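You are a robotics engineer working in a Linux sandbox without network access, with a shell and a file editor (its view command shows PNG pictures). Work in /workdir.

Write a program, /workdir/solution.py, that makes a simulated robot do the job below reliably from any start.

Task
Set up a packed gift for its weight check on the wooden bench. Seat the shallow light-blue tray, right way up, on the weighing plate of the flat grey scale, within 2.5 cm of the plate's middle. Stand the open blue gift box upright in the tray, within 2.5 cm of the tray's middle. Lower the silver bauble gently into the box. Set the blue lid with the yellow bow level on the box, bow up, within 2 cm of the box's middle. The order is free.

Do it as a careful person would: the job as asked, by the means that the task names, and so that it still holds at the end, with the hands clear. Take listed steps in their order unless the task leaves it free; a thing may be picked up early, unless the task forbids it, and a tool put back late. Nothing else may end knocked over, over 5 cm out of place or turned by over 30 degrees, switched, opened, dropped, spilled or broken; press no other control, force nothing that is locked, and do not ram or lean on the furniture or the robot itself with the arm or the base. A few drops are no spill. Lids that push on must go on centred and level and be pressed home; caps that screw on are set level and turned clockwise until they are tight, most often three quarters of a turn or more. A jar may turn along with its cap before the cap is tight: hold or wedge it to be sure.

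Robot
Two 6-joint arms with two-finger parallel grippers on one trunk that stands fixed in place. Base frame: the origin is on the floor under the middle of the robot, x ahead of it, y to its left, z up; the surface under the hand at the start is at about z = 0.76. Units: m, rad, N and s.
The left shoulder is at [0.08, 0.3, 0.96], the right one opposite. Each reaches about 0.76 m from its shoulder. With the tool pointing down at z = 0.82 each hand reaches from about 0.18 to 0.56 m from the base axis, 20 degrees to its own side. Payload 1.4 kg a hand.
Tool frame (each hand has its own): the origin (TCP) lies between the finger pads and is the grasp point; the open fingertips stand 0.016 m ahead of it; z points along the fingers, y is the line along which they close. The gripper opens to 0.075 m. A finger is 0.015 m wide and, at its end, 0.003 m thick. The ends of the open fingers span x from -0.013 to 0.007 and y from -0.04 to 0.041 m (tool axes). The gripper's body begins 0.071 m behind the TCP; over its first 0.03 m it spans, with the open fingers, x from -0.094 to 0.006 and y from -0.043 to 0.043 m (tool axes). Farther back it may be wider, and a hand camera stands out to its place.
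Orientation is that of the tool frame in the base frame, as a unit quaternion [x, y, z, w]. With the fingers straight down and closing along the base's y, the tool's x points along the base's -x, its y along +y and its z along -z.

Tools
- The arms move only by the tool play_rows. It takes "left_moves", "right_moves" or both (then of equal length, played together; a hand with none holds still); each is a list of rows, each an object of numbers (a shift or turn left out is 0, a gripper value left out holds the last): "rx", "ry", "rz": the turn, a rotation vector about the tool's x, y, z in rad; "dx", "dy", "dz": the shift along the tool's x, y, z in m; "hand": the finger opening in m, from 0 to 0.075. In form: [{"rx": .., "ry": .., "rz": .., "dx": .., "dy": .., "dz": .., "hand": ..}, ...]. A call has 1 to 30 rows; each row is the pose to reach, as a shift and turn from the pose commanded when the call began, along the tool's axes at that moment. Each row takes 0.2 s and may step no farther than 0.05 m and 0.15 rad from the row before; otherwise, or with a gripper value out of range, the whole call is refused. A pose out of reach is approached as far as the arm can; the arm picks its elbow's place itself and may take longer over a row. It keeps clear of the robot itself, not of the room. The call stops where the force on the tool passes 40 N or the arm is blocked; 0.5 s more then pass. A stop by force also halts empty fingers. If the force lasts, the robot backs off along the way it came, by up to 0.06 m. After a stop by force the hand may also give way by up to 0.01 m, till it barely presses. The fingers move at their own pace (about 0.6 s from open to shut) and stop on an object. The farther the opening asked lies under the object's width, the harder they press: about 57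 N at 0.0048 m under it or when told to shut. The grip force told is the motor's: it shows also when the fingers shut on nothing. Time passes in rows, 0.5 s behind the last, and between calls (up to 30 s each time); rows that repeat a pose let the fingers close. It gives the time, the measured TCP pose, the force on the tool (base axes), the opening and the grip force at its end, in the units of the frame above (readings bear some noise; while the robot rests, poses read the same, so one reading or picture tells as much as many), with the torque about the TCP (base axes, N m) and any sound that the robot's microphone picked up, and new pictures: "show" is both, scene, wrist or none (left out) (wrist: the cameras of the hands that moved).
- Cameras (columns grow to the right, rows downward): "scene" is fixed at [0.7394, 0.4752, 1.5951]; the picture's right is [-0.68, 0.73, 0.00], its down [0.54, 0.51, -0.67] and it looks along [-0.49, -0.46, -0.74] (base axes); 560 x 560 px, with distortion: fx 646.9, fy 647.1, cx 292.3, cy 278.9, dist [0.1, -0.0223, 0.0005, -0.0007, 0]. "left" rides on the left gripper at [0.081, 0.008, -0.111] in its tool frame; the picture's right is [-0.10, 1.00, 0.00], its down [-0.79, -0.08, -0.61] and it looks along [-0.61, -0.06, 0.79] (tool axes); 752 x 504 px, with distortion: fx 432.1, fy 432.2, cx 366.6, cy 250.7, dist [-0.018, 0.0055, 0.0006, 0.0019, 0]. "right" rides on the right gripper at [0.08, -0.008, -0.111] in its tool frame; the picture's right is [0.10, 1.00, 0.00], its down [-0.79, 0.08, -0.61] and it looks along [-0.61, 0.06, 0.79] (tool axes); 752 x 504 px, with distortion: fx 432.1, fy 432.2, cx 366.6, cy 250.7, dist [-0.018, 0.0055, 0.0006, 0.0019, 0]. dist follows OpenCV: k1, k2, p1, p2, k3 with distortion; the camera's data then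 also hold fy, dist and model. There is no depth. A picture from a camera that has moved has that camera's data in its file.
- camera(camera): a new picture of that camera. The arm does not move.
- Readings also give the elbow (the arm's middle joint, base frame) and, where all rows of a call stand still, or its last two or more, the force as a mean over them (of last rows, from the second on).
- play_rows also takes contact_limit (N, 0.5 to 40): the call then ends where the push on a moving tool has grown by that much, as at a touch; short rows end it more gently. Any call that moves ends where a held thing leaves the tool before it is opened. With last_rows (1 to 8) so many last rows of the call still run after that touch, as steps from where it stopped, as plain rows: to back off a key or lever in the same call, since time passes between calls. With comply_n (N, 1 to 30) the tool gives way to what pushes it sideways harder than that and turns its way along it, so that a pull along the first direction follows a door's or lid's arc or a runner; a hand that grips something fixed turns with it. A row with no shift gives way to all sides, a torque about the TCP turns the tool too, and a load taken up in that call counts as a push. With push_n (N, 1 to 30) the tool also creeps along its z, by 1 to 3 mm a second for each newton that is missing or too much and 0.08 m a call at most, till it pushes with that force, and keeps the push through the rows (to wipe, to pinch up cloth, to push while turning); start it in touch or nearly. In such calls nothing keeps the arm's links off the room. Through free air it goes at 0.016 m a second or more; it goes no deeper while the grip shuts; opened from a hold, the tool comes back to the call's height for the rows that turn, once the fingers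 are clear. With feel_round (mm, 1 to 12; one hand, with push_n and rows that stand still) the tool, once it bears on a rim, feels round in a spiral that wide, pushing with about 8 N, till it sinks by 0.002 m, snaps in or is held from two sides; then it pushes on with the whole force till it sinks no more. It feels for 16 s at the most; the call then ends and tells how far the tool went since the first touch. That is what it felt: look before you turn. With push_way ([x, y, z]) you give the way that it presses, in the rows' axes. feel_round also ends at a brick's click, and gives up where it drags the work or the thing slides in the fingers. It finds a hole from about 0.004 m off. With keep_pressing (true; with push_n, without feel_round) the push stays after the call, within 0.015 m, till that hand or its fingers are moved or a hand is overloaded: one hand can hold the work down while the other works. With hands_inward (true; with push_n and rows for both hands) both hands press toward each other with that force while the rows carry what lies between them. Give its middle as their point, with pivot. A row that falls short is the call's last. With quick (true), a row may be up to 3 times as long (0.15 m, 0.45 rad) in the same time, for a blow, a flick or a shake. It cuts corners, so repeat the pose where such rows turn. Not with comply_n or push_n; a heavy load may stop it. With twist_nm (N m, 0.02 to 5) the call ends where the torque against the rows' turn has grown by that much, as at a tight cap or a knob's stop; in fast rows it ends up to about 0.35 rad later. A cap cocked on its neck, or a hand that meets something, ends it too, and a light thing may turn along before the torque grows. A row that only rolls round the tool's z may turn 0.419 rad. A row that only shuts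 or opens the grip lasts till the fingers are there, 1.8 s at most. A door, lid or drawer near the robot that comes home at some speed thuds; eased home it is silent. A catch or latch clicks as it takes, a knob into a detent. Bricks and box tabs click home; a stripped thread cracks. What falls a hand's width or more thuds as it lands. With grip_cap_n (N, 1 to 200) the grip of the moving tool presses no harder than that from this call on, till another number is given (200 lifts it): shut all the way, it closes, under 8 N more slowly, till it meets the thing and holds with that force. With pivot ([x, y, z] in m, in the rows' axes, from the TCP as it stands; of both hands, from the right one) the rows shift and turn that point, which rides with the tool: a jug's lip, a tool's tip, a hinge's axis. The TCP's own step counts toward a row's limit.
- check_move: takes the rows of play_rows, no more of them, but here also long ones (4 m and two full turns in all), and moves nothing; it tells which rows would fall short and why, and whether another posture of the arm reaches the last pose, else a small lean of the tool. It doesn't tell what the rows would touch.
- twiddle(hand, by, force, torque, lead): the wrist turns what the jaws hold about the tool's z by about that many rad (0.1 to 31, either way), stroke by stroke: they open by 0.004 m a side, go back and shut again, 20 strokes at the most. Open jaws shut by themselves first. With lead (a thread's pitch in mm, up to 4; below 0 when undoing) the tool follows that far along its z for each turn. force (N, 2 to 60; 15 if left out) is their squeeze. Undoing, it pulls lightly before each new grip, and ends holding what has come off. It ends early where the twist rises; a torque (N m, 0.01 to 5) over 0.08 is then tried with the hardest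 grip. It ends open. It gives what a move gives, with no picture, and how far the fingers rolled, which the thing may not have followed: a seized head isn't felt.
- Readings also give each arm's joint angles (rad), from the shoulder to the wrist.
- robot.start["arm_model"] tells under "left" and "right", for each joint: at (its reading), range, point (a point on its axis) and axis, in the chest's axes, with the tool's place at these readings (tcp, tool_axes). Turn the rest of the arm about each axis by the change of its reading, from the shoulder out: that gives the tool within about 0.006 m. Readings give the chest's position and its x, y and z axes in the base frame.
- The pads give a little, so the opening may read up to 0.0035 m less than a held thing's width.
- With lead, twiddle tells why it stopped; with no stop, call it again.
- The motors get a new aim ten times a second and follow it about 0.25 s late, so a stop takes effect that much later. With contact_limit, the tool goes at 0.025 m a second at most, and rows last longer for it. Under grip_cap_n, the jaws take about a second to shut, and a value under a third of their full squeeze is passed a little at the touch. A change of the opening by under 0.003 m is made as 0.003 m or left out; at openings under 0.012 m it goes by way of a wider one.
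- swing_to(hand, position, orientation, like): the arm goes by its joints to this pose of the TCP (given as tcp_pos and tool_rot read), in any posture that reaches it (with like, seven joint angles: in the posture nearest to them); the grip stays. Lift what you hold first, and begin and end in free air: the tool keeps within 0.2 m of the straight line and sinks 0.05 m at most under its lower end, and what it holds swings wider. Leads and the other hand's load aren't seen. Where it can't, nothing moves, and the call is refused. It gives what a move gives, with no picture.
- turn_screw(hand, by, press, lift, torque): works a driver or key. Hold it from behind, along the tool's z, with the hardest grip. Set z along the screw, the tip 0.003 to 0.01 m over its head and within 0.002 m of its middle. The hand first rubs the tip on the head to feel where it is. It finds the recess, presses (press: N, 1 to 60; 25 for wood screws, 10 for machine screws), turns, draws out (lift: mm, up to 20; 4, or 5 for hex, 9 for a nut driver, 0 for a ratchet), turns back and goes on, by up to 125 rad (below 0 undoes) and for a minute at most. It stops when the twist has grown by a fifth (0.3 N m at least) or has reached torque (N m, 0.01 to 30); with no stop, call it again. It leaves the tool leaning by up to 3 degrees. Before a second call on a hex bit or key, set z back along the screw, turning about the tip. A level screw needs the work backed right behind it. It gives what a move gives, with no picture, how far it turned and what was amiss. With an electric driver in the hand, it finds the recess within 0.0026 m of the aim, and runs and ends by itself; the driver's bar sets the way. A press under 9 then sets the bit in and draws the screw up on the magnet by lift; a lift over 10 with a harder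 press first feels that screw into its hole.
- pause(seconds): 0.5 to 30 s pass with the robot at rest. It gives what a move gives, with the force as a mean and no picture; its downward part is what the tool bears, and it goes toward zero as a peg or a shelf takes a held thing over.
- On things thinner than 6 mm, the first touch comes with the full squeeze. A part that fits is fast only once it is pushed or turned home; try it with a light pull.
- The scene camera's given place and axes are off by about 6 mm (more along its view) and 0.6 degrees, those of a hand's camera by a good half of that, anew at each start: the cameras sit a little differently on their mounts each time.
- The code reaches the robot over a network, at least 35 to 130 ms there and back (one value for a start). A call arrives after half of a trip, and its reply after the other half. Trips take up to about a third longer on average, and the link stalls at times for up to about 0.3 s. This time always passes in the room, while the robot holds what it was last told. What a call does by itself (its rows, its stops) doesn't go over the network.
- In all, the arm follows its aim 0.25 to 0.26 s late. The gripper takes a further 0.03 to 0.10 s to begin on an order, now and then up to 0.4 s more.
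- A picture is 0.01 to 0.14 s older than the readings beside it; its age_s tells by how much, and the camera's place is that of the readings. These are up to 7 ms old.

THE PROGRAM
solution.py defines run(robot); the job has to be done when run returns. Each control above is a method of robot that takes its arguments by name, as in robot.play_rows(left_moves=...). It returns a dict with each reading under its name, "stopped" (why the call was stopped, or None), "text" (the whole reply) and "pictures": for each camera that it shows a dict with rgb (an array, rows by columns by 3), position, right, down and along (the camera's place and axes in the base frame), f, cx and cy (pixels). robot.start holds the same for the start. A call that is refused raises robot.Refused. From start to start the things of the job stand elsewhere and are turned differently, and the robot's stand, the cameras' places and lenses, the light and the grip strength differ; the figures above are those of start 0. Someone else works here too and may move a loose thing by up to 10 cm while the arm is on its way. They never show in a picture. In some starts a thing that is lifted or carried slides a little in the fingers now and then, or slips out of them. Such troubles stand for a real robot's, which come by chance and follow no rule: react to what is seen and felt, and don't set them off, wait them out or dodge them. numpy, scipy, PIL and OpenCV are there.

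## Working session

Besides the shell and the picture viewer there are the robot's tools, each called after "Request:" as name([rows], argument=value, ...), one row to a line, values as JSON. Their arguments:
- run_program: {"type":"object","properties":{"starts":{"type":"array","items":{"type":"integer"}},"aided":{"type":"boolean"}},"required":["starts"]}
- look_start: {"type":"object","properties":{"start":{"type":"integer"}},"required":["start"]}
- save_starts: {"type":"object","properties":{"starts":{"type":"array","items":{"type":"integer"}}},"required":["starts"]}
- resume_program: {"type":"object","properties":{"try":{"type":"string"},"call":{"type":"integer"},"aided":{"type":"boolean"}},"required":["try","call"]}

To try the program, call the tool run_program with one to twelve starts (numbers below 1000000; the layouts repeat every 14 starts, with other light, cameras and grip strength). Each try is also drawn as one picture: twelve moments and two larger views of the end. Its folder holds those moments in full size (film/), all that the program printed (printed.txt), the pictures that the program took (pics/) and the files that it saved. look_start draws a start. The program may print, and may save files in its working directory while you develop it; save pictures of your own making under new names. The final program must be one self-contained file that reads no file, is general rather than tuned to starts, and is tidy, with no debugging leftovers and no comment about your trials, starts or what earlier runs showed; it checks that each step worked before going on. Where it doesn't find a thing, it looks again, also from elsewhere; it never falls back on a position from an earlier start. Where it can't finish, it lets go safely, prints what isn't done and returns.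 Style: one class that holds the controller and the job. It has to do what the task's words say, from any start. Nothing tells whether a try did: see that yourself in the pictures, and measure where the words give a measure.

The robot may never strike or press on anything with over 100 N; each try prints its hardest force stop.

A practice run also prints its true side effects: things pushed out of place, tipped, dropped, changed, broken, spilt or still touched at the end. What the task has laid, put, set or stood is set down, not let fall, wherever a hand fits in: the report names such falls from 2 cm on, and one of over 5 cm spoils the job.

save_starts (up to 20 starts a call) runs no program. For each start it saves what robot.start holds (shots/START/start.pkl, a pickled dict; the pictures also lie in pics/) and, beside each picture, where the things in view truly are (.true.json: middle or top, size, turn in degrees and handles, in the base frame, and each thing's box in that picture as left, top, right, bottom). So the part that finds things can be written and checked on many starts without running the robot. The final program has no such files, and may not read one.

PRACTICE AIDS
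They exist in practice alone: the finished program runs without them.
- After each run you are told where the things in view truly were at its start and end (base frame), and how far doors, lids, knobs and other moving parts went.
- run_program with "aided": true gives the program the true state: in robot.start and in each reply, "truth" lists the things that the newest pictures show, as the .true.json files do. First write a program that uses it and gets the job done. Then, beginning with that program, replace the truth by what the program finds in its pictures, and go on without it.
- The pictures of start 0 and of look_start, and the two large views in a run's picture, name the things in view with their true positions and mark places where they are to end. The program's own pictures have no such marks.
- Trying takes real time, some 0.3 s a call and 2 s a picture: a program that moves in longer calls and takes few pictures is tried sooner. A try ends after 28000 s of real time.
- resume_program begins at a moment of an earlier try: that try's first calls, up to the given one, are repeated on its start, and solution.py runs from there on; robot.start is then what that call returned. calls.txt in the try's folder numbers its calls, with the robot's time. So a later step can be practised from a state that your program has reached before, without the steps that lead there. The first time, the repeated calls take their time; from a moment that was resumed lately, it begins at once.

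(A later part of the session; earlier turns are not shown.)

```bash
cd /workdir; cat src/c_vision.py
```

```text
# ---------------------------------------------------------------- pictures

WOOD_COLOUR = np.array([1.17, 1.0, 0.77], np.float32)


def ramp(values, start, end):
    return np.clip((values - start) / (end - start), 0, 1)


def softened(picture):
    return cv2.GaussianBlur(picture["rgb"].astype(np.float32), (0, 0), 1.0) + 2


def wood_in(picture, known=None):
    """The colour of the bench's wood in a picture. Where little of it shows, its `known` colour in that camera prevails."""
    sample = softened(picture)[::4, ::4].reshape(-1, 3)
    sample = sample[sample[:, 1] > 0.45 * np.percentile(sample[:, 1], 90)]
    warmth, lime = np.log(sample[:, 0] / sample[:, 2]), np.log(sample[:, 1] ** 2 / sample[:, 0] / sample[:, 2]) / 2
    if known is None:
        return np.median(sample[np.abs(warmth - np.percentile(warmth[lime < 0.2], 90) + 0.03) < 0.09], axis=0)
    return np.median(np.vstack([sample[np.abs(warmth - np.log(known[0] / known[2])) < 0.09], np.tile(known, (150, 1))]), axis=0)


def make_view(picture, known_wood):
    """A picture with its colours balanced on the bench's wood, and maps of what each pixel may be."""
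    rgb, gain = picture["rgb"].astype(np.float32), WOOD_COLOUR / wood_in(picture, known_wood)
    red, light, blue = np.log(softened(picture) * gain).transpose(2, 0, 1)
    cool, lime = blue - red, light - (red + blue) / 2
    deep = ramp(cool - 0.5 * light, 0.42, 0.58) * ramp(cool, 0.2, 0.3)
    yellow = ramp(lime, 0.17, 0.25) * ramp(cool, -0.5, -0.65)
    wood = ramp(cool, -0.22, -0.32) * (1 - yellow) * ramp(light, -1.0, -0.8)
    neutral = ramp(cool, -0.3, -0.2) * ramp(cool, 0.2, 0.12)
    lit, bluish = ramp(light, -0.7, -0.5), ramp(cool, 0.08, 0.18)
    colours = dict(blue=deep, yellow=yellow, wood=wood, bluish=bluish, pale=bluish * (1 - deep) * lit, grey=neutral * lit,
                   liner=neutral * ramp(light, -1.2, -0.9), shiny=neutral * ramp(light, -0.9, -0.6), dim=ramp(light, -0.05, -0.15),
                   button=neutral * ramp(light, -0.25, -0.5), green=neutral * lit * ramp(lime, 0.02, 0.06))
    return SimpleNamespace(
        mixes=[rgb * gain @ mix for mix in MIXES], colours=colours, covered=np.zeros_like(light), rgb=picture["rgb"],
        size=np.array(rgb.shape[1::-1]), focal=np.array([picture["f"], picture["fy"]]),
        centre=np.array([picture["cx"], picture["cy"]]), dist=np.array(picture["dist"]))


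def camera_pose(picture):
    axes = np.array([picture["right"], picture["down"], picture["along"]]).T
    return pose(picture["position"], Rotation.from_matrix(axes).as_matrix())


def project(view, points):
    """Pixels of points given in the camera's frame, and which of them are in the picture."""
    depth = points[..., 2]
    x, y = (points[..., i] / np.maximum(depth, 1e-3) for i in (0, 1))
    r2 = np.minimum(x * x + y * y, 3.0)
    k1, k2, p1, p2, k3 = view.dist
    radial = 1 + r2 * (k1 + r2 * (k2 + r2 * k3))
    u = (x * radial + 2 * p1 * x * y + p2 * (r2 + 2 * x * x)) * view.focal[0] + view.centre[0]
    v = (y * radial + p1 * (r2 + 2 * y * y) + 2 * p2 * x * y) * view.focal[1] + view.centre[1]
    seen = (depth > 0.02) & (r2 < 2.0) & (u > 5) & (v > 5) & (u < view.size[0] - 6) & (v < view.size[1] - 6)
    return np.stack([u, v], -1), seen


def cover(view, solids):
    """Marks the pixels that these convex solids (corners in the camera's frame) hide."""
    for corners in solids:
        if corners[:, 2].min() > 0.01:
            cv2.fillConvexPoly(view.covered, cv2.convexHull(project(view, corners)[0].round().astype(np.int32)), 1.0)


def read_map(image, pixels):
    flat = np.clip(pixels, -10, 4000).reshape(-1, pixels.shape[-2], 2).astype(np.float32)
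    return cv2.remap(image, flat, None, cv2.INTER_LINEAR, borderMode=cv2.BORDER_REPLICATE).reshape(pixels.shape[:-1])


def before_wood(view, points):
    """Which of these points (camera frame) have the bare bench behind them, so that nothing can be there."""
    pixels, seen = project(view, points)
    return seen & (read_map(cv2.erode(view.colours["wood"], np.ones((7, 7))), pixels[None])[0] > 0.95)


def entry_along(T, low, high, points):
    """Where the rays from the camera to these points enter a block at T, as a share of the way; inf if they miss it."""
    eye = inverse(T)[:3, 3]
    rays = points @ T[:3, :3]
    rays[np.abs(rays) < 1e-9] = 1e-9
    a, b = (low - eye) / rays, (high - eye) / rays
    enter, leave = np.minimum(a, b).max(-1), np.maximum(a, b).min(-1)
    return np.where((enter < leave) & (leave > 0), enter, np.inf)


def hidden(name, others, points, outline=False):
    """Which points of a thing the others hide; with `outline`, also those in front of a thing of the same colour."""
    result = np.zeros(points.shape[:-1], bool)
    for other, T in others.items():
        low, high = bounds_of(other)
        blocks = BLOCKS[other] if (name, other) == ("bauble", "box") else [(low, high - UP * 0.002 * (other == "tray"))]
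        alike = SHAPES[other].colour == SHAPES[name].colour or (name, other) == ("box", "tray")
        for low, high in blocks:
            result |= entry_along(T, low, high, points) < np.where(alike & np.asarray(outline), 1e9, 1.0)
    return result


def colour_match(view, name, rotations, positions, others):
    """For many poses (camera frame), how well the picture's colours fit: near 1 for a whole match, below 0 for bare bench.

    The first result is for the whole thing, the second for those parts of it that are in sight."""
    shape = SHAPES[name]
    colours, places, normals, weights = shape.spots
    if shape.radius:
        facing = -positions / np.linalg.norm(positions, axis=1, keepdims=True)
        across = np.cross(rotations[:, :, 2], facing)
        across /= np.linalg.norm(across, axis=1, keepdims=True) + 1e-9
        rotations = np.stack([across, np.cross(facing, across), facing], 2)
    points = (rotations @ places.T).transpose(0, 2, 1) + positions[:, None]
    facing = np.sum((rotations @ normals.T).transpose(0, 2, 1) * points, 2) / np.linalg.norm(points, axis=2)
    weights = weights * np.where(colours == "beside", facing < 0, ramp(facing, -0.05, -0.3))
    pixels, seen = project(view, points)
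    seen &= (read_map(view.covered, pixels) < 0.5) & ~hidden(name, others, points)
    telling = seen & ~hidden(name, others, points, True)
    wood, own = read_map(view.colours["wood"], pixels), read_map(view.colours[shape.colour], pixels)
    merit = 0.5 * wood - own
    for colour in set(colours) - {"beside"}:
        spots = colours == colour
        found, blue, pale = (read_map(view.colours[key], pixels[:, spots]) for key in (colour, "blue", "pale"))
        if colour == "pale" and "box" in others:
            shaded = np.linalg.norm(points[:, spots] - others["box"][:3, 3], axis=-1) < 0.14
            found = np.where(shaded, read_map(view.colours["bluish"], pixels[:, spots]), found)
        merit[:, spots] = found - (1 - found) * np.maximum(wood[:, spots], 0.6 * np.maximum(blue, pale))
    shown = weights * seen * ~np.isin(colours, ("beside", "yellow"))
    return (np.sum(merit * weights * telling, 1) / np.sum(weights * np.where(colours == "beside", 0.5, 1.0), 1),
            (np.sum(merit * shown, 1) + 0.4) / (np.sum(shown, 1) + 1))


def climb_colours(view, name, guess, spread, others, rounds=5, count=250):
    """The pose near the guess (camera frame, covariance `spread`) whose colours fit best, and how well they do."""
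    rng = np.random.default_rng(0)
    root = np.linalg.cholesky(spread)
    middle, width = np.zeros(6), np.eye(6) * 1.3
    for _ in range(rounds):
        draws = np.vstack([middle, middle + rng.standard_normal((count, 6)) @ width.T])
        changes = draws @ root.T
        match = colour_match(view, name, turn(changes[:, 3:]) @ guess[:3, :3], guess[:3, 3] + changes[:, :3], others)[0]
        order = np.argsort(0.003 * np.sum(draws ** 2, 1) - match)
        best = draws[order[:count // 12]]
        middle, width = best.mean(0), np.linalg.cholesky(np.cov(best.T) + 0.1 * width @ width.T)
    return nudged(guess, changes[order[0]]), match[order[0]]


def ahead_part(corners, depths):
    """The corners of that part of a convex solid whose depth is over 0."""
    ahead = depths > 0
    cuts = [a + (b - a) * near / (near - far) for a, near in zip(corners[ahead], depths[ahead])
            for b, far in zip(corners[~ahead], depths[~ahead])]
    return np.vstack([corners[ahead], *cuts])


def edge_points(view, shape, T, spacing=5.0):
    """Points along the edges of a shape at T (camera frame): place, edge direction, falling side, mix, edge number.

    The edges of the outline have even numbers, the marks odd ones."""
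    eye = inverse(T)[:3, 3]
    if shape.radius:
        radius, distance = shape.radius, np.linalg.norm(eye)
        if distance < 1.5 * radius:
            return None
        toward = eye / distance
        across = np.cross(toward, [0.3, 0.5, 0.8])
        across /= np.linalg.norm(across)
        count = int(np.clip(2 * radius / distance * view.focal[0], 36, 120))
        angles = np.arange(count)[:, None] * 2 * np.pi / count
        out = np.cos(angles) * across + np.sin(angles) * np.cross(toward, across)
        places = toward * radius ** 2 / distance + out * radius * np.sqrt(1 - (radius / distance) ** 2)
        return places, np.cross(toward, out), out, np.full(count, shape.mix), np.arange(count) * 6 // count * 2
    edges = [(*m.ends, m.falling, m.mix, 2 * i + 1) for i, m in enumerate(shape.marks)
             if m.normal @ (eye - m.ends[0]) > 0.12 * np.linalg.norm(eye - m.ends[0])]
    if len(shape.hull):
        hull = ahead_part(shape.hull, apply(T, shape.hull)[:, 2] - 0.015)
        if len(hull) < 4:
            return None
        corners = apply(T, hull)
        ring = hull[ConvexHull(corners[:, :2] / corners[:, 2:], qhull_options="QJ").vertices]
        edges += [(a, b, a - shape.hull.mean(0), shape.mix, 2 * i) for i, (a, b) in enumerate(zip(ring, np.roll(ring, -1, 0)))
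                  if min(a[2], b[2]) < shape.outlined or eye[2] - shape.height > 0.6 * np.linalg.norm(eye)]
    parts = []
    for start, end, falling, mix, number in edges:
        ends = apply(T, [start, end])
        length = np.linalg.norm(np.diff(ends[:, :2] / np.maximum(ends[:, 2:], 0.015), axis=0)) * view.focal[0]
        count = int(min((length - 3) / spacing, 60))
        if count > 0:
            share = (2.5 + (np.arange(count)[:, None] + 0.5) / count * (length - 5)) / length
            along = (end - start) / np.linalg.norm(end - start)
            parts.append((start + share * (end - start), np.tile(along, (count, 1)), np.tile(falling, (count, 1)),
                          np.full(count, mix), np.full(count, number)))
    return [np.concatenate(column) for column in zip(*parts)] if parts else None


def measure_edges(view, shape, T, unseen, reach):
    """Seeks the shape's edges within `reach` steps of where T puts them. A step is a pixel, or more close to the lens."""
    found = edge_points(view, shape, T)
    if found is None:
        return None
    places, along, falling, mix, number = found
    pixels, seen = project(view, apply(T, places))
    tangent = project(view, apply(T, places + 1e-4 * along))[0] - pixels
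    tangent /= np.linalg.norm(tangent, axis=1, keepdims=True) + 1e-12
    normal = tangent[:, ::-1] * [1, -1]
    normal *= np.sign(np.sum(normal * (project(view, apply(T, places + 1e-3 * falling))[0] - pixels), 1))[:, None]
    keep = seen & ~unseen(T, places, number % 2 == 0)
    if keep.sum() < 6:
        return None
    places, pixels, tangent, normal, mix, number = (a[keep] for a in (places, pixels, tangent, normal, mix, number))
    normal *= np.clip(0.14 / apply(T, places)[:, 2:], 1, 3)
    steps = np.arange(-int(reach) - 3, int(reach) + 3.01, 0.5)
    lines = pixels[:, None] + steps[:, None] * normal[:, None]

    def fall_of(m, rows):
        profile = sum(read_map(view.mixes[m], lines[rows] + s * tangent[rows, None]) for s in (-1.5, 0, 1.5)) / 3
        return -np.gradient(cv2.GaussianBlur(profile, (9, 1), 1.4), 0.5, axis=1)

    fall = np.zeros(lines.shape[:2])
    for m in np.unique(mix):
        rows = mix == m
        fall[rows] = np.hypot(fall_of(COOL_MIX, rows), fall_of(DARK_MIX, rows)) if m == ANY_MIX else fall_of(m, rows)
    fall /= LEAST_FALL[mix, None]
    blocked = cv2.dilate(read_map(view.covered, lines), np.ones((1, 9))) > 0.5
    peak = (fall > 1) & (fall >= np.roll(fall, 1, 1)) & (fall > np.roll(fall, -1, 1)) & (np.abs(steps) <= reach) & ~blocked
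    merit = peak * np.sqrt(np.maximum(fall, 0)) * np.exp(-0.5 * (steps / reach) ** 2)
    best = np.clip(merit.argmax(1), 1, len(steps) - 2)
    before, at, after = (fall[np.arange(len(best)), best + i] for i in (-1, 0, 1))
    hit = merit.max(1) > 0
    offset = np.where(hit, steps[best] + 0.25 * (before - after) / np.minimum(before - 2 * at + after, -1e-6), 0)
    free = hit | ~blocked[:, len(steps) // 2]
    return SimpleNamespace(places=places[free], normal=normal[free], number=number[free], hit=hit[free],
                           target=(pixels + offset[:, None] * normal)[free], total=len(keep))


def edge_errors(view, edges, T):
    """How many steps the found edges lie from the shape's at T, and how a nudge of T moves the shape's."""
    points = apply(T, edges.places)
    per_pixel = edges.normal / np.sum(edges.normal ** 2, 1, keepdims=True)
    error = np.sum((edges.target - project(view, points)[0]) * per_pixel, 1)
    pull = per_pixel * view.focal / points[:, 2:]
    pull = np.c_[pull, -np.sum(pull * points[:, :2], 1) / points[:, 2]]
    return error, np.c_[pull, np.cross(points - T[:3, 3], pull)]


def weighed(edges, weight, error, slope):
    """Errors and slopes scaled to unit noise, allowing for a blur that swells or shrinks the whole outline."""
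    root = np.sqrt(weight)
    rows, swell = root[:, None] * np.c_[error, slope], 0.5 * root * (edges.number % 2 == 0)
    size = swell @ swell + 1e-9
    rows -= np.outer(swell, swell @ rows) * (1 - (1 + size) ** -0.5) / size
    return rows[:, 0], rows[:, 1:]


def fit_edges(view, shape, start, guess, spread, unseen, reaches):
    """Refines a pose (camera frame) on the picture's edges, held toward the guess, whose covariance is `spread`."""
    T, stiffness = start, np.linalg.inv(spread)
    for reach in reaches:
        edges = measure_edges(view, shape, T, unseen, reach)
        if edges is None or edges.hit.sum() < 6:
            return None
        # Points on one edge err together, so a long edge counts as a few points only.
        trust = edges.hit / (0.5 ** 2 + 0.25 ** 2 * np.bincount(edges.number, edges.hit)[edges.number])
        for tolerance in np.maximum(reach * np.array([1.0, 0.5, 0.3, 0.2]), 1.0):
            error, slope = edge_errors(view, edges, T)
            weight = trust / (1 + (error / tolerance) ** 2) ** 2
            error, slope = weighed(edges, weight, error, slope)
            T = nudged(T, np.linalg.solve(slope.T @ slope + stiffness, slope.T @ error + stiffness @ difference(guess, T)))
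    error, slope = edge_errors(view, edges, T)
    good = edges.hit & (np.abs(error) < 1.5)
    error, slope = weighed(edges, weight, error, slope)
    return SimpleNamespace(pose=T, slope=slope, error=error, edges=edges, good=good)


def fit_thing(view, name, start, guess, spread, others, reach=10):
    """An edge fit of a thing, with the count of edge points for it and against it."""
    def unseen(T, places, outline):
        points = apply(T, places)
        ribbon = outline & (np.abs(places[:, 0]) < 0.011) & (shape.colour == "blue")
        return hidden(name, others, points, outline) | ribbon | (entry_along(T, *BOW, points) < 1) & (name == "lid")

    shape = SHAPES[name]
    fit = fit_edges(view, shape, start, guess, spread, unseen, np.geomspace(reach, 3, 2 + int(np.log2(reach / 2))))
    if fit is None:
        return None
    edges = fit.edges
    pixels = project(view, apply(fit.pose, edges.places))[0]
    missed = ~fit.good & (edges.number % 2 == 0)
    # Near their foot the glossy blue walls mirror the bench, and an edge may not show.
    faint = missed & (edges.places[:, 2] < 1e-4) & (shape.colour == "blue")
    wrong = (read_map(view.colours["wood"], pixels - 3.5 * edges.normal) > 0.5) & ~faint
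    if shape.colour in ("blue", "pale"):
        wrong |= read_map(view.colours[shape.colour], pixels + 3.5 * edges.normal) > 0.5
    fit.count, fit.against = int(fit.good.sum()), int(np.sum(missed & wrong)) // (3 if shape.radius else 1)
    fit.share = fit.count / (len(fit.good) - 0.6 * faint.sum())
    fit.match, fit.hue = np.ravel(colour_match(view, name, fit.pose[None, :3, :3], fit.pose[None, :3, 3], others))
    fit.convincing = (fit.count >= 20 and fit.share > 0.5 and fit.against < 3 + 0.12 * fit.count
                      and fit.hue > (-0.3 if shape.radius else 0.25))
    fit.strong = fit.convincing and fit.count * fit.share ** 2 + 30 * fit.match > (35 if shape.radius else 45)
    if shape.radius:
        # Unlike a white patch on the bench, a mirror ball has dim parts inside its outline. In the box, the outline will do.
        dim = read_map(view.colours["dim"], pixels - 3.5 * edges.normal).mean() > 0.15
        boxed = "box" in others and np.abs(apply(inverse(others["box"]), fit.pose[:3, 3]) - SEATS[name]).max() < 0.04
        fit.strong = fit.convincing and fit.share > 0.68 and (fit.strong and dim or boxed and fit.count > 30)
    return fit


def convincing(fit):
    return fit is not None and fit.convincing


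def merit_of(fit):
    """How much a fit speaks for a thing being there, or against it."""
    if fit is None:
        return 0.0
    if not convincing(fit):
        return min(0.0, 100 * fit.match) - 1e-3 * fit.against
    return fit.count * fit.share - 2 * fit.against + 50 * fit.match


def seek_thing(view, name, camera, places, spread, others):
    """The upright poses, at the best of many places (base frame), that the picture bears out for a thing."""
    shape = SHAPES[name]
    back = inverse(camera)
    pixels, seen = project(view, apply(back, places + UP * shape.height * (not shape.radius)))
    likely = view.colours["liner" if name == "box" else shape.colour] + (name == "lid") * view.colours["yellow"]
    places = places[seen & (read_map(cv2.blur(likely, (15, 15)), pixels[None])[0] > 0.25)] if seen.any() else places[:0]
    if not len(places):
        return []
    yaws = np.arange(0, max(shape.symmetry, 0.1), np.pi / 12)
    match = np.array([colour_match(view, name, np.tile(back[:3, :3] @ turn(UP * yaw), (len(places), 1, 1)),
                                   apply(back, places), others)[0] for yaw in yaws])
    found = []
    for _ in range(3):
        i, j = np.unravel_index(match.argmax(), match.shape)
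        if match[i, j] < 0.2:
            break
        guess = back @ flat_pose(*places[j], yaws[i])
        start, _ = climb_colours(view, name, guess, spread(places[j]), others)
        fit = fit_thing(view, name, start, guess, spread(places[j]), others)
        if convincing(fit) and fit.strong and fit.match > 0.35:
            found.append(flat_pose(*(camera @ fit.pose)[:2, 3], places[j, 2], yaw_of(camera @ fit.pose)))
        near = np.linalg.norm(places - places[j], axis=1) < 0.6 * shape.half.min()
        match[np.ix_(np.abs(wrapped(yaws - yaws[i], max(shape.symmetry, 0.1))) < 0.7, near)] = -1
    return found
```

```bash
cd /workdir; cat src/d_core.py
```

```text
# ---------------------------------------------------------------- the controller and the job

# Standard deviations (m, rad) of what the readings and the cameras' data may be off by.
ARM_ERRORS = np.r_[[0.03] * 6, np.repeat([0.008, 0.04, 0.004, 0.02], 3)]
ARM_PLAY = np.repeat([0.0012, 0.006], 3)
SCENE_ERRORS, MOUNT_ERRORS = np.repeat([0.007, 0.011], 3), np.array([0.003, 0.003, 0.004, 0.006, 0.006, 0.006])
FIT_ERRORS = np.repeat([0.0003, 0.002], 3)
STANDING = np.array([0.02, 0.02, 0.0004, 0.002, 0.002, 0.2])

SHAKEN, LOOSE, ASTRAY = np.repeat([0.001, 0.012], 3), np.repeat([0.004, 0.05], 3), np.repeat([0.014, 0.16], 3)
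PUSHED = dict(tray=(0.005, 0.005, 0.0005, 0.004, 0.004, 0.035), box=(0.003, 0.002, 0.001, 0.008, 0.008, 0.015))

SEARCH_ORDER = ("scale", "box", "tray", "lid", "bauble")
LOOKOUTS = ((0.62, 0.16), (0.55, -0.2), (0.4, 0.3), (0.36, -0.02), (0.62, -0.02), (0.35, -0.3))
OVER_BENCH = cuboid(np.arange(0.45, 0.8, 0.015), np.arange(-0.5, 0.5, 0.015), [BENCH_Z + 0.05])
PARK_REACH, PARK_HEIGHT, BACK, ROUNDS = 0.27, BENCH_Z + 0.22, 0.04, 14

# How far the hand may miss its goal, along and about the base's axes.
ROUGH, FINE = np.array([0.002, 0.002, 0.003, 0.05, 0.05, 0.02]), np.array([0.0014, 0.0014, 0.0018, 0.03, 0.03, 0.014])
ON_CAP = np.array([0.002, 0.002, 0.0008, 0.07, 0.07, 0.07])


def fellow(hand):
    return HANDS[hand == "left"]


def easing(steps):
    """The shares of a move at its rows, slow toward the end, for a move that is so many full steps long."""
    count = 4 + int(2 * steps)
    share = np.linspace(0, 1, count + 1)[[0, *range(count + 1)], None]
    return share ** 2 * (6 - 8 * share + 3 * share ** 2)


def learn_drag(arm, ways, lag, travel):
    """A Kalman update of each joint's sag and friction from how far it stayed behind its aim."""
    arm.drag_spread[:, 0, 0] += JOINT_FRICTION ** 2 * (0.005 + 0.5 * min(travel, 0.5))
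    slope = np.c_[np.ones(6), ways] * (np.abs(ways) > 0.99)[:, None]
    shared = np.einsum("jab,jb->ja", arm.drag_spread, slope)
    gain = shared / (np.sum(slope * shared, 1) + JOINT_JERK ** 2)[:, None]
    arm.drag += gain * (lag - np.sum(slope * arm.drag, 1))[:, None]
    arm.drag = np.clip(arm.drag, np.outer(JOINT_FRICTION, [-2.5, 0.3]), np.outer(JOINT_FRICTION, [2.5, 2]))
    arm.drag_spread -= gain[:, :, None] * shared[:, None, :]


def small_step(error, slope):
    """A step of the joints that mends an error with as little of their sticking and jumping as can be; None if it is not small."""
    slopes = slope * np.array(list(product((0, 1), repeat=6)))[:, None]
    steps = np.linalg.pinv(slopes) @ error
    left = np.linalg.norm(error - steps @ slope.T, axis=1)
    cost = np.where((left < 0.75) & (np.abs(steps).max(1) < 0.06), left ** 2 + np.sum((slopes * JOINT_JUMP) ** 2, (1, 2)), np.inf)
    return steps[cost.argmin()] if np.isfinite(cost.min()) else None


def crowding(clearance):
    """A cost that grows as a hand comes near to things, and is infinite where it would touch them."""
    return np.where(clearance > 0.004, 2 * ramp(clearance, 0.025, 0.004) ** 2, np.inf)


class Trouble(Exception):
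    """A step did not work out and has to be taken again."""


class GiftJob:
    """Keeps one joint estimate of the arms' errors, the cameras and the things, and does the job with it."""

    def __init__(self, robot):
        self.robot, self.readings, self.views = robot, dict(robot.start), {}
        start = robot.start
        self.chest = pose(start["chest position"], np.transpose(start["chest axes"]))
        sizes = dict(left=24, right=24, scene=6, left_camera=6, right_camera=6, **dict.fromkeys(SHAPES, 6))
        self.slots = {name: slice(end - size, end) for (name, size), end in zip(sizes.items(), np.cumsum(list(sizes.values())))}
        self.spread = np.zeros((sum(sizes.values()),) * 2)
        self.frames, self.arms, self.vouched, self.handled, self.placed = {}, {}, set(), set(), set()
        self.hold, self.taken_at, self.attempts, self.free = None, None, [], np.zeros(len(OVER_BENCH), bool)
        self.wood = {camera: wood_in(picture) for camera, picture in start["pictures"].items()}
        self.assume("scene", camera_pose(start["pictures"]["scene"]), SCENE_ERRORS)
        for hand in HANDS:
            arm = self.arms[hand] = make_arm(start["arm_model"][hand], self.chest)
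            self.note_readings(hand)
            arm.aim, arm.mount = arm.read, inverse(arm.read) @ camera_pose(start["pictures"][hand])
            arm.errors, arm.mounted = np.zeros(24), False
            arm.drag, arm.drag_spread = np.c_[np.zeros(6), JOINT_FRICTION], np.eye(2) * (JOINT_FRICTION[:, None, None] * [1, 0.3]) ** 2
            self.spread[self.slots[hand], self.slots[hand]] = np.diag(np.r_[ARM_ERRORS, ARM_PLAY] ** 2)
            self.assume(hand + "_camera", arm.mount, MOUNT_ERRORS, hand)

    # ------------------------------------------------------------ the estimate

    def assume(self, name, T, deviations, parent=None):
        """Begins the estimate of a frame anew, at T in its parent's frame."""
        slot = self.slots[name]
        self.frames[name] = SimpleNamespace(pose=T, parent=parent)
        self.spread[slot], self.spread[:, slot] = 0, 0
        self.loosen(name, deviations)

    def loosen(self, name, deviations):
        """Allows for a thing having moved; a ball's turning is not followed."""
        slot = self.slots[name]
        self.spread[slot, slot] += np.diag(np.square(deviations) * np.repeat([1, 1e-6 if name == "bauble" else 1], 3))

    def allow_for_push(self):
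        """Allows for the tray and the box having slid in their places."""
        for name, deviations in PUSHED.items():
            if self.frames[name].parent == BASES[name]:
                self.loosen(name, deviations)

    def attach(self, name, parent):
        """From now on a thing rides with this hand or thing, or with none."""
        T, slope = self.relation(parent, name)
        change = np.eye(len(self.spread))
        change[self.slots[name]] = slope
        self.spread = change @ self.spread @ change.T
        self.frames[name] = SimpleNamespace(pose=T, parent=parent)

    def frame(self, name):
        """Where a hand, camera or thing truly is, and how that depends on the estimate's unknowns."""
        slope = np.zeros((6, len(self.spread)))
        if name is None:
            return np.eye(4), slope
        if name in HANDS:
            arm = self.arms[name]
            offsets, bend, shift, play = arm.errors.reshape(4, 6)
            T, jacobian, _ = arm_chain(arm, arm.joints + offsets)
            slope[:, self.slots[name]] = np.hstack([jacobian, in_axes_of(T), np.eye(6), np.eye(6)])
            return nudged(T @ nudged(np.eye(4), bend), shift + play), slope
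        own = self.frames[name]
        parent, slope = self.frame(own.parent)
        T = parent @ own.pose
        slope = lever(T[:3, 3] - parent[:3, 3]) @ slope
        slope[:, self.slots[name]] += in_axes_of(parent)
        return T, slope

    def where(self, name):
        return self.frame(name)[0]

    def relation(self, base, name):
        """The pose of one frame in another, and how that depends on the estimate's unknowns."""
        (B, base_slope), (T, slope) = self.frame(base), self.frame(name)
        return inverse(B) @ T, in_axes_of(B).T @ (slope - lever(T[:3, 3] - B[:3, 3]) @ base_slope)

    def doubt(self, base, name):
        """The standard deviation of one frame's place in another, along the worst direction."""
        slope = self.relation(base, name)[1][:3]
        return np.sqrt(np.linalg.eigvalsh(slope @ self.spread @ slope.T)[-1])

    def things(self, *but):
        return {name: self.where(name) for name in SHAPES if name in self.frames and name not in but}

    def held_by(self, hand):
        return next((name for name in self.things() if self.frames[name].parent == hand), None)

    def innovation(self, camera, name, fit):
        """What a fit adds to the estimate: its error, that error's slope in the unknowns, its noise and its weight."""
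        basis, sharpness = np.linalg.qr(fit.slope)
        guess, slope = self.relation(camera, name)
        slope, noise = sharpness @ slope, np.eye(6) + sharpness @ np.diag(FIT_ERRORS ** 2) @ sharpness.T
        error = basis.T @ fit.error - sharpness @ difference(guess, fit.pose)
        return error, slope, noise, np.linalg.inv(slope @ self.spread @ slope.T + noise)

    def absorb(self, camera, name, fit):
        """An iterated Kalman update with an edge fit."""
        total = np.zeros(len(self.spread))
        for _ in range(3):
            error, slope, noise, weight = self.innovation(camera, name, fit)
            gain = self.spread @ slope.T @ weight
            step = gain @ (error + slope @ total) - total
            total += step
            for other, frame in self.frames.items():
                frame.pose = nudged(frame.pose, step[self.slots[other]])
            for hand, arm in self.arms.items():
                arm.errors += step[self.slots[hand]]
        keep = np.eye(len(total)) - gain @ slope
        self.spread = keep @ self.spread @ keep.T + gain @ noise @ gain.T

    def rest(self, name, base, height):
        """Takes in that a thing lies flat at this height on another."""
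        T = self.relation(base, name)[0]
        self.absorb(base, name, SimpleNamespace(pose=flat_pose(*T[:2, 3], height, yaw_of(T)), error=np.zeros(6),
                                                slope=np.diag([0, 0, 1, 1, 1, 0] / STANDING)))

    def age_play(self, hand, way):
        """The play in an arm's joints is forgotten as the hand travels."""
        kept, play = np.exp(-way / 0.08), slice(self.slots[hand].stop - 6, self.slots[hand].stop)
        self.arms[hand].errors[-6:] *= kept
        self.spread[play] *= kept
        self.spread[:, play] *= kept
        self.spread[play, play] += np.diag(ARM_PLAY ** 2) * (1 - kept ** 2)

    # ------------------------------------------------------------ looking

    def look(self, *cameras):
        for camera in cameras:
            self.take(camera, self.robot.camera(camera=camera)["pictures"][camera])

    def take(self, camera, picture):
        """Makes a picture the camera's current view and refines the estimate with all that it shows."""
        view = self.views[camera] = make_view(picture, self.wood[camera])
        view.camera, view.seen = camera + "_camera" * (camera in HANDS), {}
        if camera in HANDS:
            self.note_creep(camera, camera_pose(picture) @ inverse(self.arms[camera].mount))
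        if camera in HANDS and not self.arms[camera].mounted and self.gap(camera) > 0.072:
            guess, slope = self.relation(view.camera, camera)
            fit = fit_edges(view, finger_shape(OPEN), guess, guess, slope @ self.spread @ slope.T,
                            lambda T, places, outline: np.zeros_like(outline), (30, 20, 12, 6, 3))
            if fit is not None and fit.good.sum() > 0.8 * fit.edges.total:
                self.absorb(view.camera, camera, fit)
                self.arms[camera].mounted = True
        for hand in HANDS:
            T, _ = self.relation(view.camera, hand)
            solids = gripper_solids(self.gap(hand))
            if hand != camera:
                solids += WRIST_SOLIDS + [apply(inverse(self.where(hand)), link) for link in arm_links(self.arms[hand])]
            cover(view, [apply(T, solid) for solid in solids])
        self.track([view], self.things())
        self.free |= before_wood(view, apply(inverse(self.where(view.camera)), OVER_BENCH))

    def others_in(self, view, name):
        back = inverse(self.where(view.camera))
        return {other: back @ T for other, T in self.things(name).items()}

    def best_fit(self, view, name):
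        """The best edge fit of a thing about where it is taken to be."""
        guess, slope = self.relation(view.camera, name)
        if not project(view, apply(guess, SHAPES[name].spots[1]))[1].any():
            return None
        spread, others = 2 * slope @ self.spread @ slope.T + np.diag(2 * FIT_ERRORS) ** 2, self.others_in(view, name)
        fit = fit_thing(view, name, guess, guess, spread, others, 6)
        if convincing(fit) and fit.share > 0.85:
            return fit
        nearest = max(np.linalg.norm(guess[:3, 3]) - SHAPES[name].half.min(), 0.06)
        reach = np.clip(3 * np.sqrt(np.diag(spread) @ np.repeat([1, 0.005], 3) / 3) / nearest * view.focal[0], 8, 50)
        start, _ = climb_colours(view, name, guess, spread, others)
        return max(fit, fit_thing(view, name, guess, guess, spread, others, reach),
                   fit_thing(view, name, start, guess, spread, others, max(8, reach / 2)), key=merit_of)

    def track(self, views, names):
        """Takes in the fits of these things, the best first. A weak fit counts only where it was to be expected."""
        pairs = [(view, name) for view in views for name in names if name not in view.seen]
        merits = [merit_of(self.best_fit(view, name)) for view, name in pairs] if len(pairs) > 1 else [0] * len(pairs)
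        for view, name in (pairs[i] for i in np.argsort(merits)[::-1]):
            fit = self.best_fit(view, name)
            if not convincing(fit):
                continue
            error, _, _, weight = self.innovation(view.camera, name, fit)
            fit.surprise = error @ weight @ error
            if fit.strong and fit.surprise > 30:
                self.loosen(name, LOOSE)
            if fit.strong or fit.surprise < 20 and self.doubt(view.camera, name) < 0.007:
                self.absorb(view.camera, name, fit)
                view.seen[name] = fit
                if fit.strong and view.camera != "scene":
                    self.vouched.add(name)

    def seen(self, name):
        return any(name in view.seen for view in self.views.values())

    def is_sunk(self, name):
        """Whether the estimate has a thing reach down into the bench."""
        return depth_among({}, apply(self.where(name), thing_points(name))) > 0.012

    def remember(self):
        return deepcopy((self.frames, self.arms, self.spread, self.vouched))

    def forget_since(self, memory, name):
        """Goes back to a remembered estimate, as if the current views had not shown this thing."""
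        self.frames, self.arms, self.spread, self.vouched = deepcopy(memory)
        for view in self.views.values():
            view.seen.pop(name, None)

    def seek_near(self, name):
        """Seeks a thing in the current views about where it was, at any lean; says whether it was found."""
        memory = self.remember()
        for deviations in (LOOSE, ASTRAY):
            self.loosen(name, deviations)
            self.track(self.views.values(), [name])
            if self.seen(name) and not self.is_sunk(name):
                return True
            self.forget_since(memory, name)
        return False

    def sightings(self, name):
        """The upright poses, anywhere within reach, at which the current views seem to show a thing."""
        radius = SHAPES[name].radius
        step = 0.01 if radius else 0.02
        places = np.array([(x, y, BENCH_Z) for x in np.arange(0.14, 0.88, step) for y in np.arange(-0.6, 0.6, step)])
        places = places[np.min([np.linalg.norm(places - arm.points[0], axis=1) for arm in self.arms.values()], axis=0) < 0.78]
        places[:, 2] = floor_at(name, self.things(name), places) + radius
        found = []
        for view in self.views.values():
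            camera, slope = self.frame(view.camera)

            def spread_at(place):
                moved, back = lever(place - camera[:3, 3]) @ slope, in_axes_of(camera).T
                return back @ (np.diag(0.6 * STANDING) ** 2 + moved @ self.spread @ moved.T) @ back.T

            found += seek_thing(view, name, camera, places, spread_at, self.others_in(view, name))
        return found

    def seek(self, name):
        """Seeks a thing in the current views, upright anywhere or at any lean near where it was; says whether it was found."""
        guesses = [(T, STANDING) for T in self.sightings(name)] + [(T, ASTRAY) for other, T in self.things().items() if other == name]
        memory = self.remember()

        def suppose(T, deviations):
            self.forget_since(memory, name)
            self.assume(name, T, deviations)
            self.vouched.discard(name)
            self.track(self.views.values(), [name])
            merit = sum(merit_of(view.seen.get(name) or self.best_fit(view, name)) for view in self.views.values())
            return merit if self.seen(name) and not self.is_sunk(name) else 0

        merits = [suppose(*guess) for guess in guesses]
        if max(merits, default=0) > (45 if SHAPES[name].radius else 60):
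            suppose(*guesses[np.argmax(merits)])
        else:
            self.forget_since(memory, name)
        return self.seen(name)

    # ------------------------------------------------------------ moving

    def note_readings(self, hand):
        """Takes in the joint angles, sharpened by the reading of the tool's pose."""
        arm, joints = self.arms[hand], np.array(self.readings[hand + "_joint angles"])[DRIVEN]
        arm.read = pose(self.readings[hand + "_tcp_pos"], Rotation.from_quat(self.readings[hand + "_tool_rot"]).as_matrix())
        T, jacobian, _ = arm_chain(arm, joints)
        weight = np.repeat([8.0, 1.0], 3)
        arm.joints = joints + np.linalg.lstsq(np.vstack([jacobian * weight[:, None], np.eye(6)]),
                                              np.r_[difference(arm.read, T) * weight, np.zeros(6)], rcond=None)[0]

    def note_creep(self, hand, read):
        """Takes in a later reading of the pose of a tool at rest."""
        arm = self.arms[hand]
        arm.joints = arm.joints + np.linalg.lstsq(arm_chain(arm, arm.joints)[1], difference(read, arm.read), rcond=0.01)[0]
        arm.read = read

    def gap(self, hand):
        return self.readings[hand + "_finger_gap"]

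    def play(self, hand, aims, gap=None, **options):
        """Plays one call of rows and takes in its readings."""
        arm, before = self.arms[hand], self.arms[hand].read
        steps = difference(inverse(arm.aim) @ aims, np.eye(4))
        rows = [dict(zip(("dx", "dy", "dz", "rx", "ry", "rz"), step.tolist())) for step in steps]
        if gap is not None:
            rows = [dict(row, hand=float(each)) for row, each in zip(rows, np.resize(gap, len(rows)))]
        self.readings = self.robot.play_rows(**{hand + "_moves": rows}, **options)
        for each in HANDS:
            self.note_readings(each)
        self.age_play(hand, apart(before, arm.read))
        self.views.clear()
        arm.aim = aims[-1]
        if self.readings["stopped"] or "out of reach" in self.readings["text"] or apart(arm.aim, arm.read) > 0.04:
            arm.aim = arm.read
            arm.drag_spread[:, 0, 0] += JOINT_FRICTION ** 2
            raise Trouble(f"the {hand} arm did not finish its move ({self.readings['stopped'] or 'it fell short'})")

    def joints_for(self, hand, goals, start=None):
        """The joint readings at which the fingers truly are at these poses, and how far each falls short."""
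        arm = self.arms[hand]
        offsets, bend, shift, play = arm.errors.reshape(4, 6)
        joints, short = arm_solve(arm, nudged(goals, -shift - play) @ inverse(nudged(np.eye(4), bend)),
                                  arm.joints + offsets if start is None else start)
        return joints - offsets, short

    def glide(self, hand, goal, pace=0.03, free=True):
        self.sweep(hand, between(self.where(hand), goal), pace, free=free)

    def sweep(self, hand, way, pace=0.03, gap=None, free=True):
        """Moves the fingers along a row of poses; `free` says that they meet nothing on the way."""
        joints, moves = self.joints_for(hand, way)[0], difference(way[1:], way[:-1])
        steps = np.max([np.linalg.norm(moves[:, :3], axis=1) / pace, np.linalg.norm(moves[:, 3:], axis=1) / 0.1,
                        np.abs(np.diff(joints, axis=0)).max(1) / min(5 * pace, 0.12)], axis=0)
        steps = np.r_[0, np.cumsum(steps)]
        self.follow(hand, np.hstack([np.interp(easing(steps[-1]) * steps[-1], steps, joint) for joint in joints.T]), gap, free)

    def follow(self, hand, path, gap=None, free=True):
        """Takes the joints along a path. Each is led by its sag and by the friction against its motion."""
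        arm, first = self.arms[hand], self.arms[hand].joints
        scale = burden(arm, arm_chain(arm, path)[0])
        sag, friction = arm.drag.T
        ways = [np.clip(((arm_solve(arm, arm.aim, first)[0] - first) / scale[0] - sag) / friction, -1, 1)]
        for step in np.diff(path, axis=0):
            ways.append(np.clip(ways[-1] + step / 0.0004, -1, 1))
        ways = np.array([(ways[0] + ways[3]) / 2] + ways[3:] + 2 * ways[-1:]) * (np.ptp(path, axis=0) > 1e-6)
        led = path + scale * (sag + ways * friction)
        for aims in np.array_split(arm_chain(arm, led)[0], -(-len(led) // 30)):
            self.play(hand, aims, gap)
        if free:
            learn_drag(arm, ways[-1], (led[-1] - arm.joints) / scale[-1], np.abs(arm.joints - first).max())

    def miss(self, hand, goal, tolerance, point=np.zeros(3)):
        """By how many tolerances a point that rides with the hand misses its goal, and how the joints change that."""
        arm, T = self.arms[hand], self.where(hand)
        slope = lever(T[:3, :3] @ point) @ arm_chain(arm, arm.joints)[1]
        return difference(goal @ pose(point), T @ pose(point)) / tolerance, slope / tolerance[:, None]

    def is_at(self, *target):
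        return np.linalg.norm(self.miss(*target)[0]) < 1.6

    def settle(self, hand, goal, tolerance, point=np.zeros(3)):
        """Brings a point that rides with the hand to its goal."""
        for _ in range(7):
            error, slope = self.miss(hand, goal, tolerance, point)
            if np.linalg.norm(error) < 1:
                break
            step = small_step(error, slope)
            if step is None:
                self.glide(hand, goal, 0.012)
            else:
                self.follow(hand, self.arms[hand].joints + step * easing(np.abs(step).max() / 0.02))

    def creep(self, hand, goal, tolerance):
        """Settles with fluttering fingers. These shake the joints loose, so that the hand stays put when they close."""
        arm, gaps = self.arms[hand], self.gap(hand) + np.array([0.01, 0])
        if apart(goal, self.where(hand)) > 0.012:
            self.glide(hand, shifted(goal, UP * 0.005), 0.012)
        aim, there = arm.aim, False
        for _ in range(10):
            self.play(hand, np.tile(aim, (4, 1, 1)), gaps)
            error, slope = self.miss(hand, goal, tolerance)
            stayed, there = there, np.linalg.norm(error) < 1 + 0.3 * there
            if there and stayed:
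                break
            if not there:
                step = small_step(error, slope)
                step = np.linalg.solve(slope, error) if step is None else step
                aim = arm_chain(arm, arm_solve(arm, aim, arm.joints)[0] + step)[0]

    def set_fingers(self, hand, gap, rows=2, **options):
        self.play(hand, np.tile(self.arms[hand].aim, (rows, 1, 1)), gap, **options)
```

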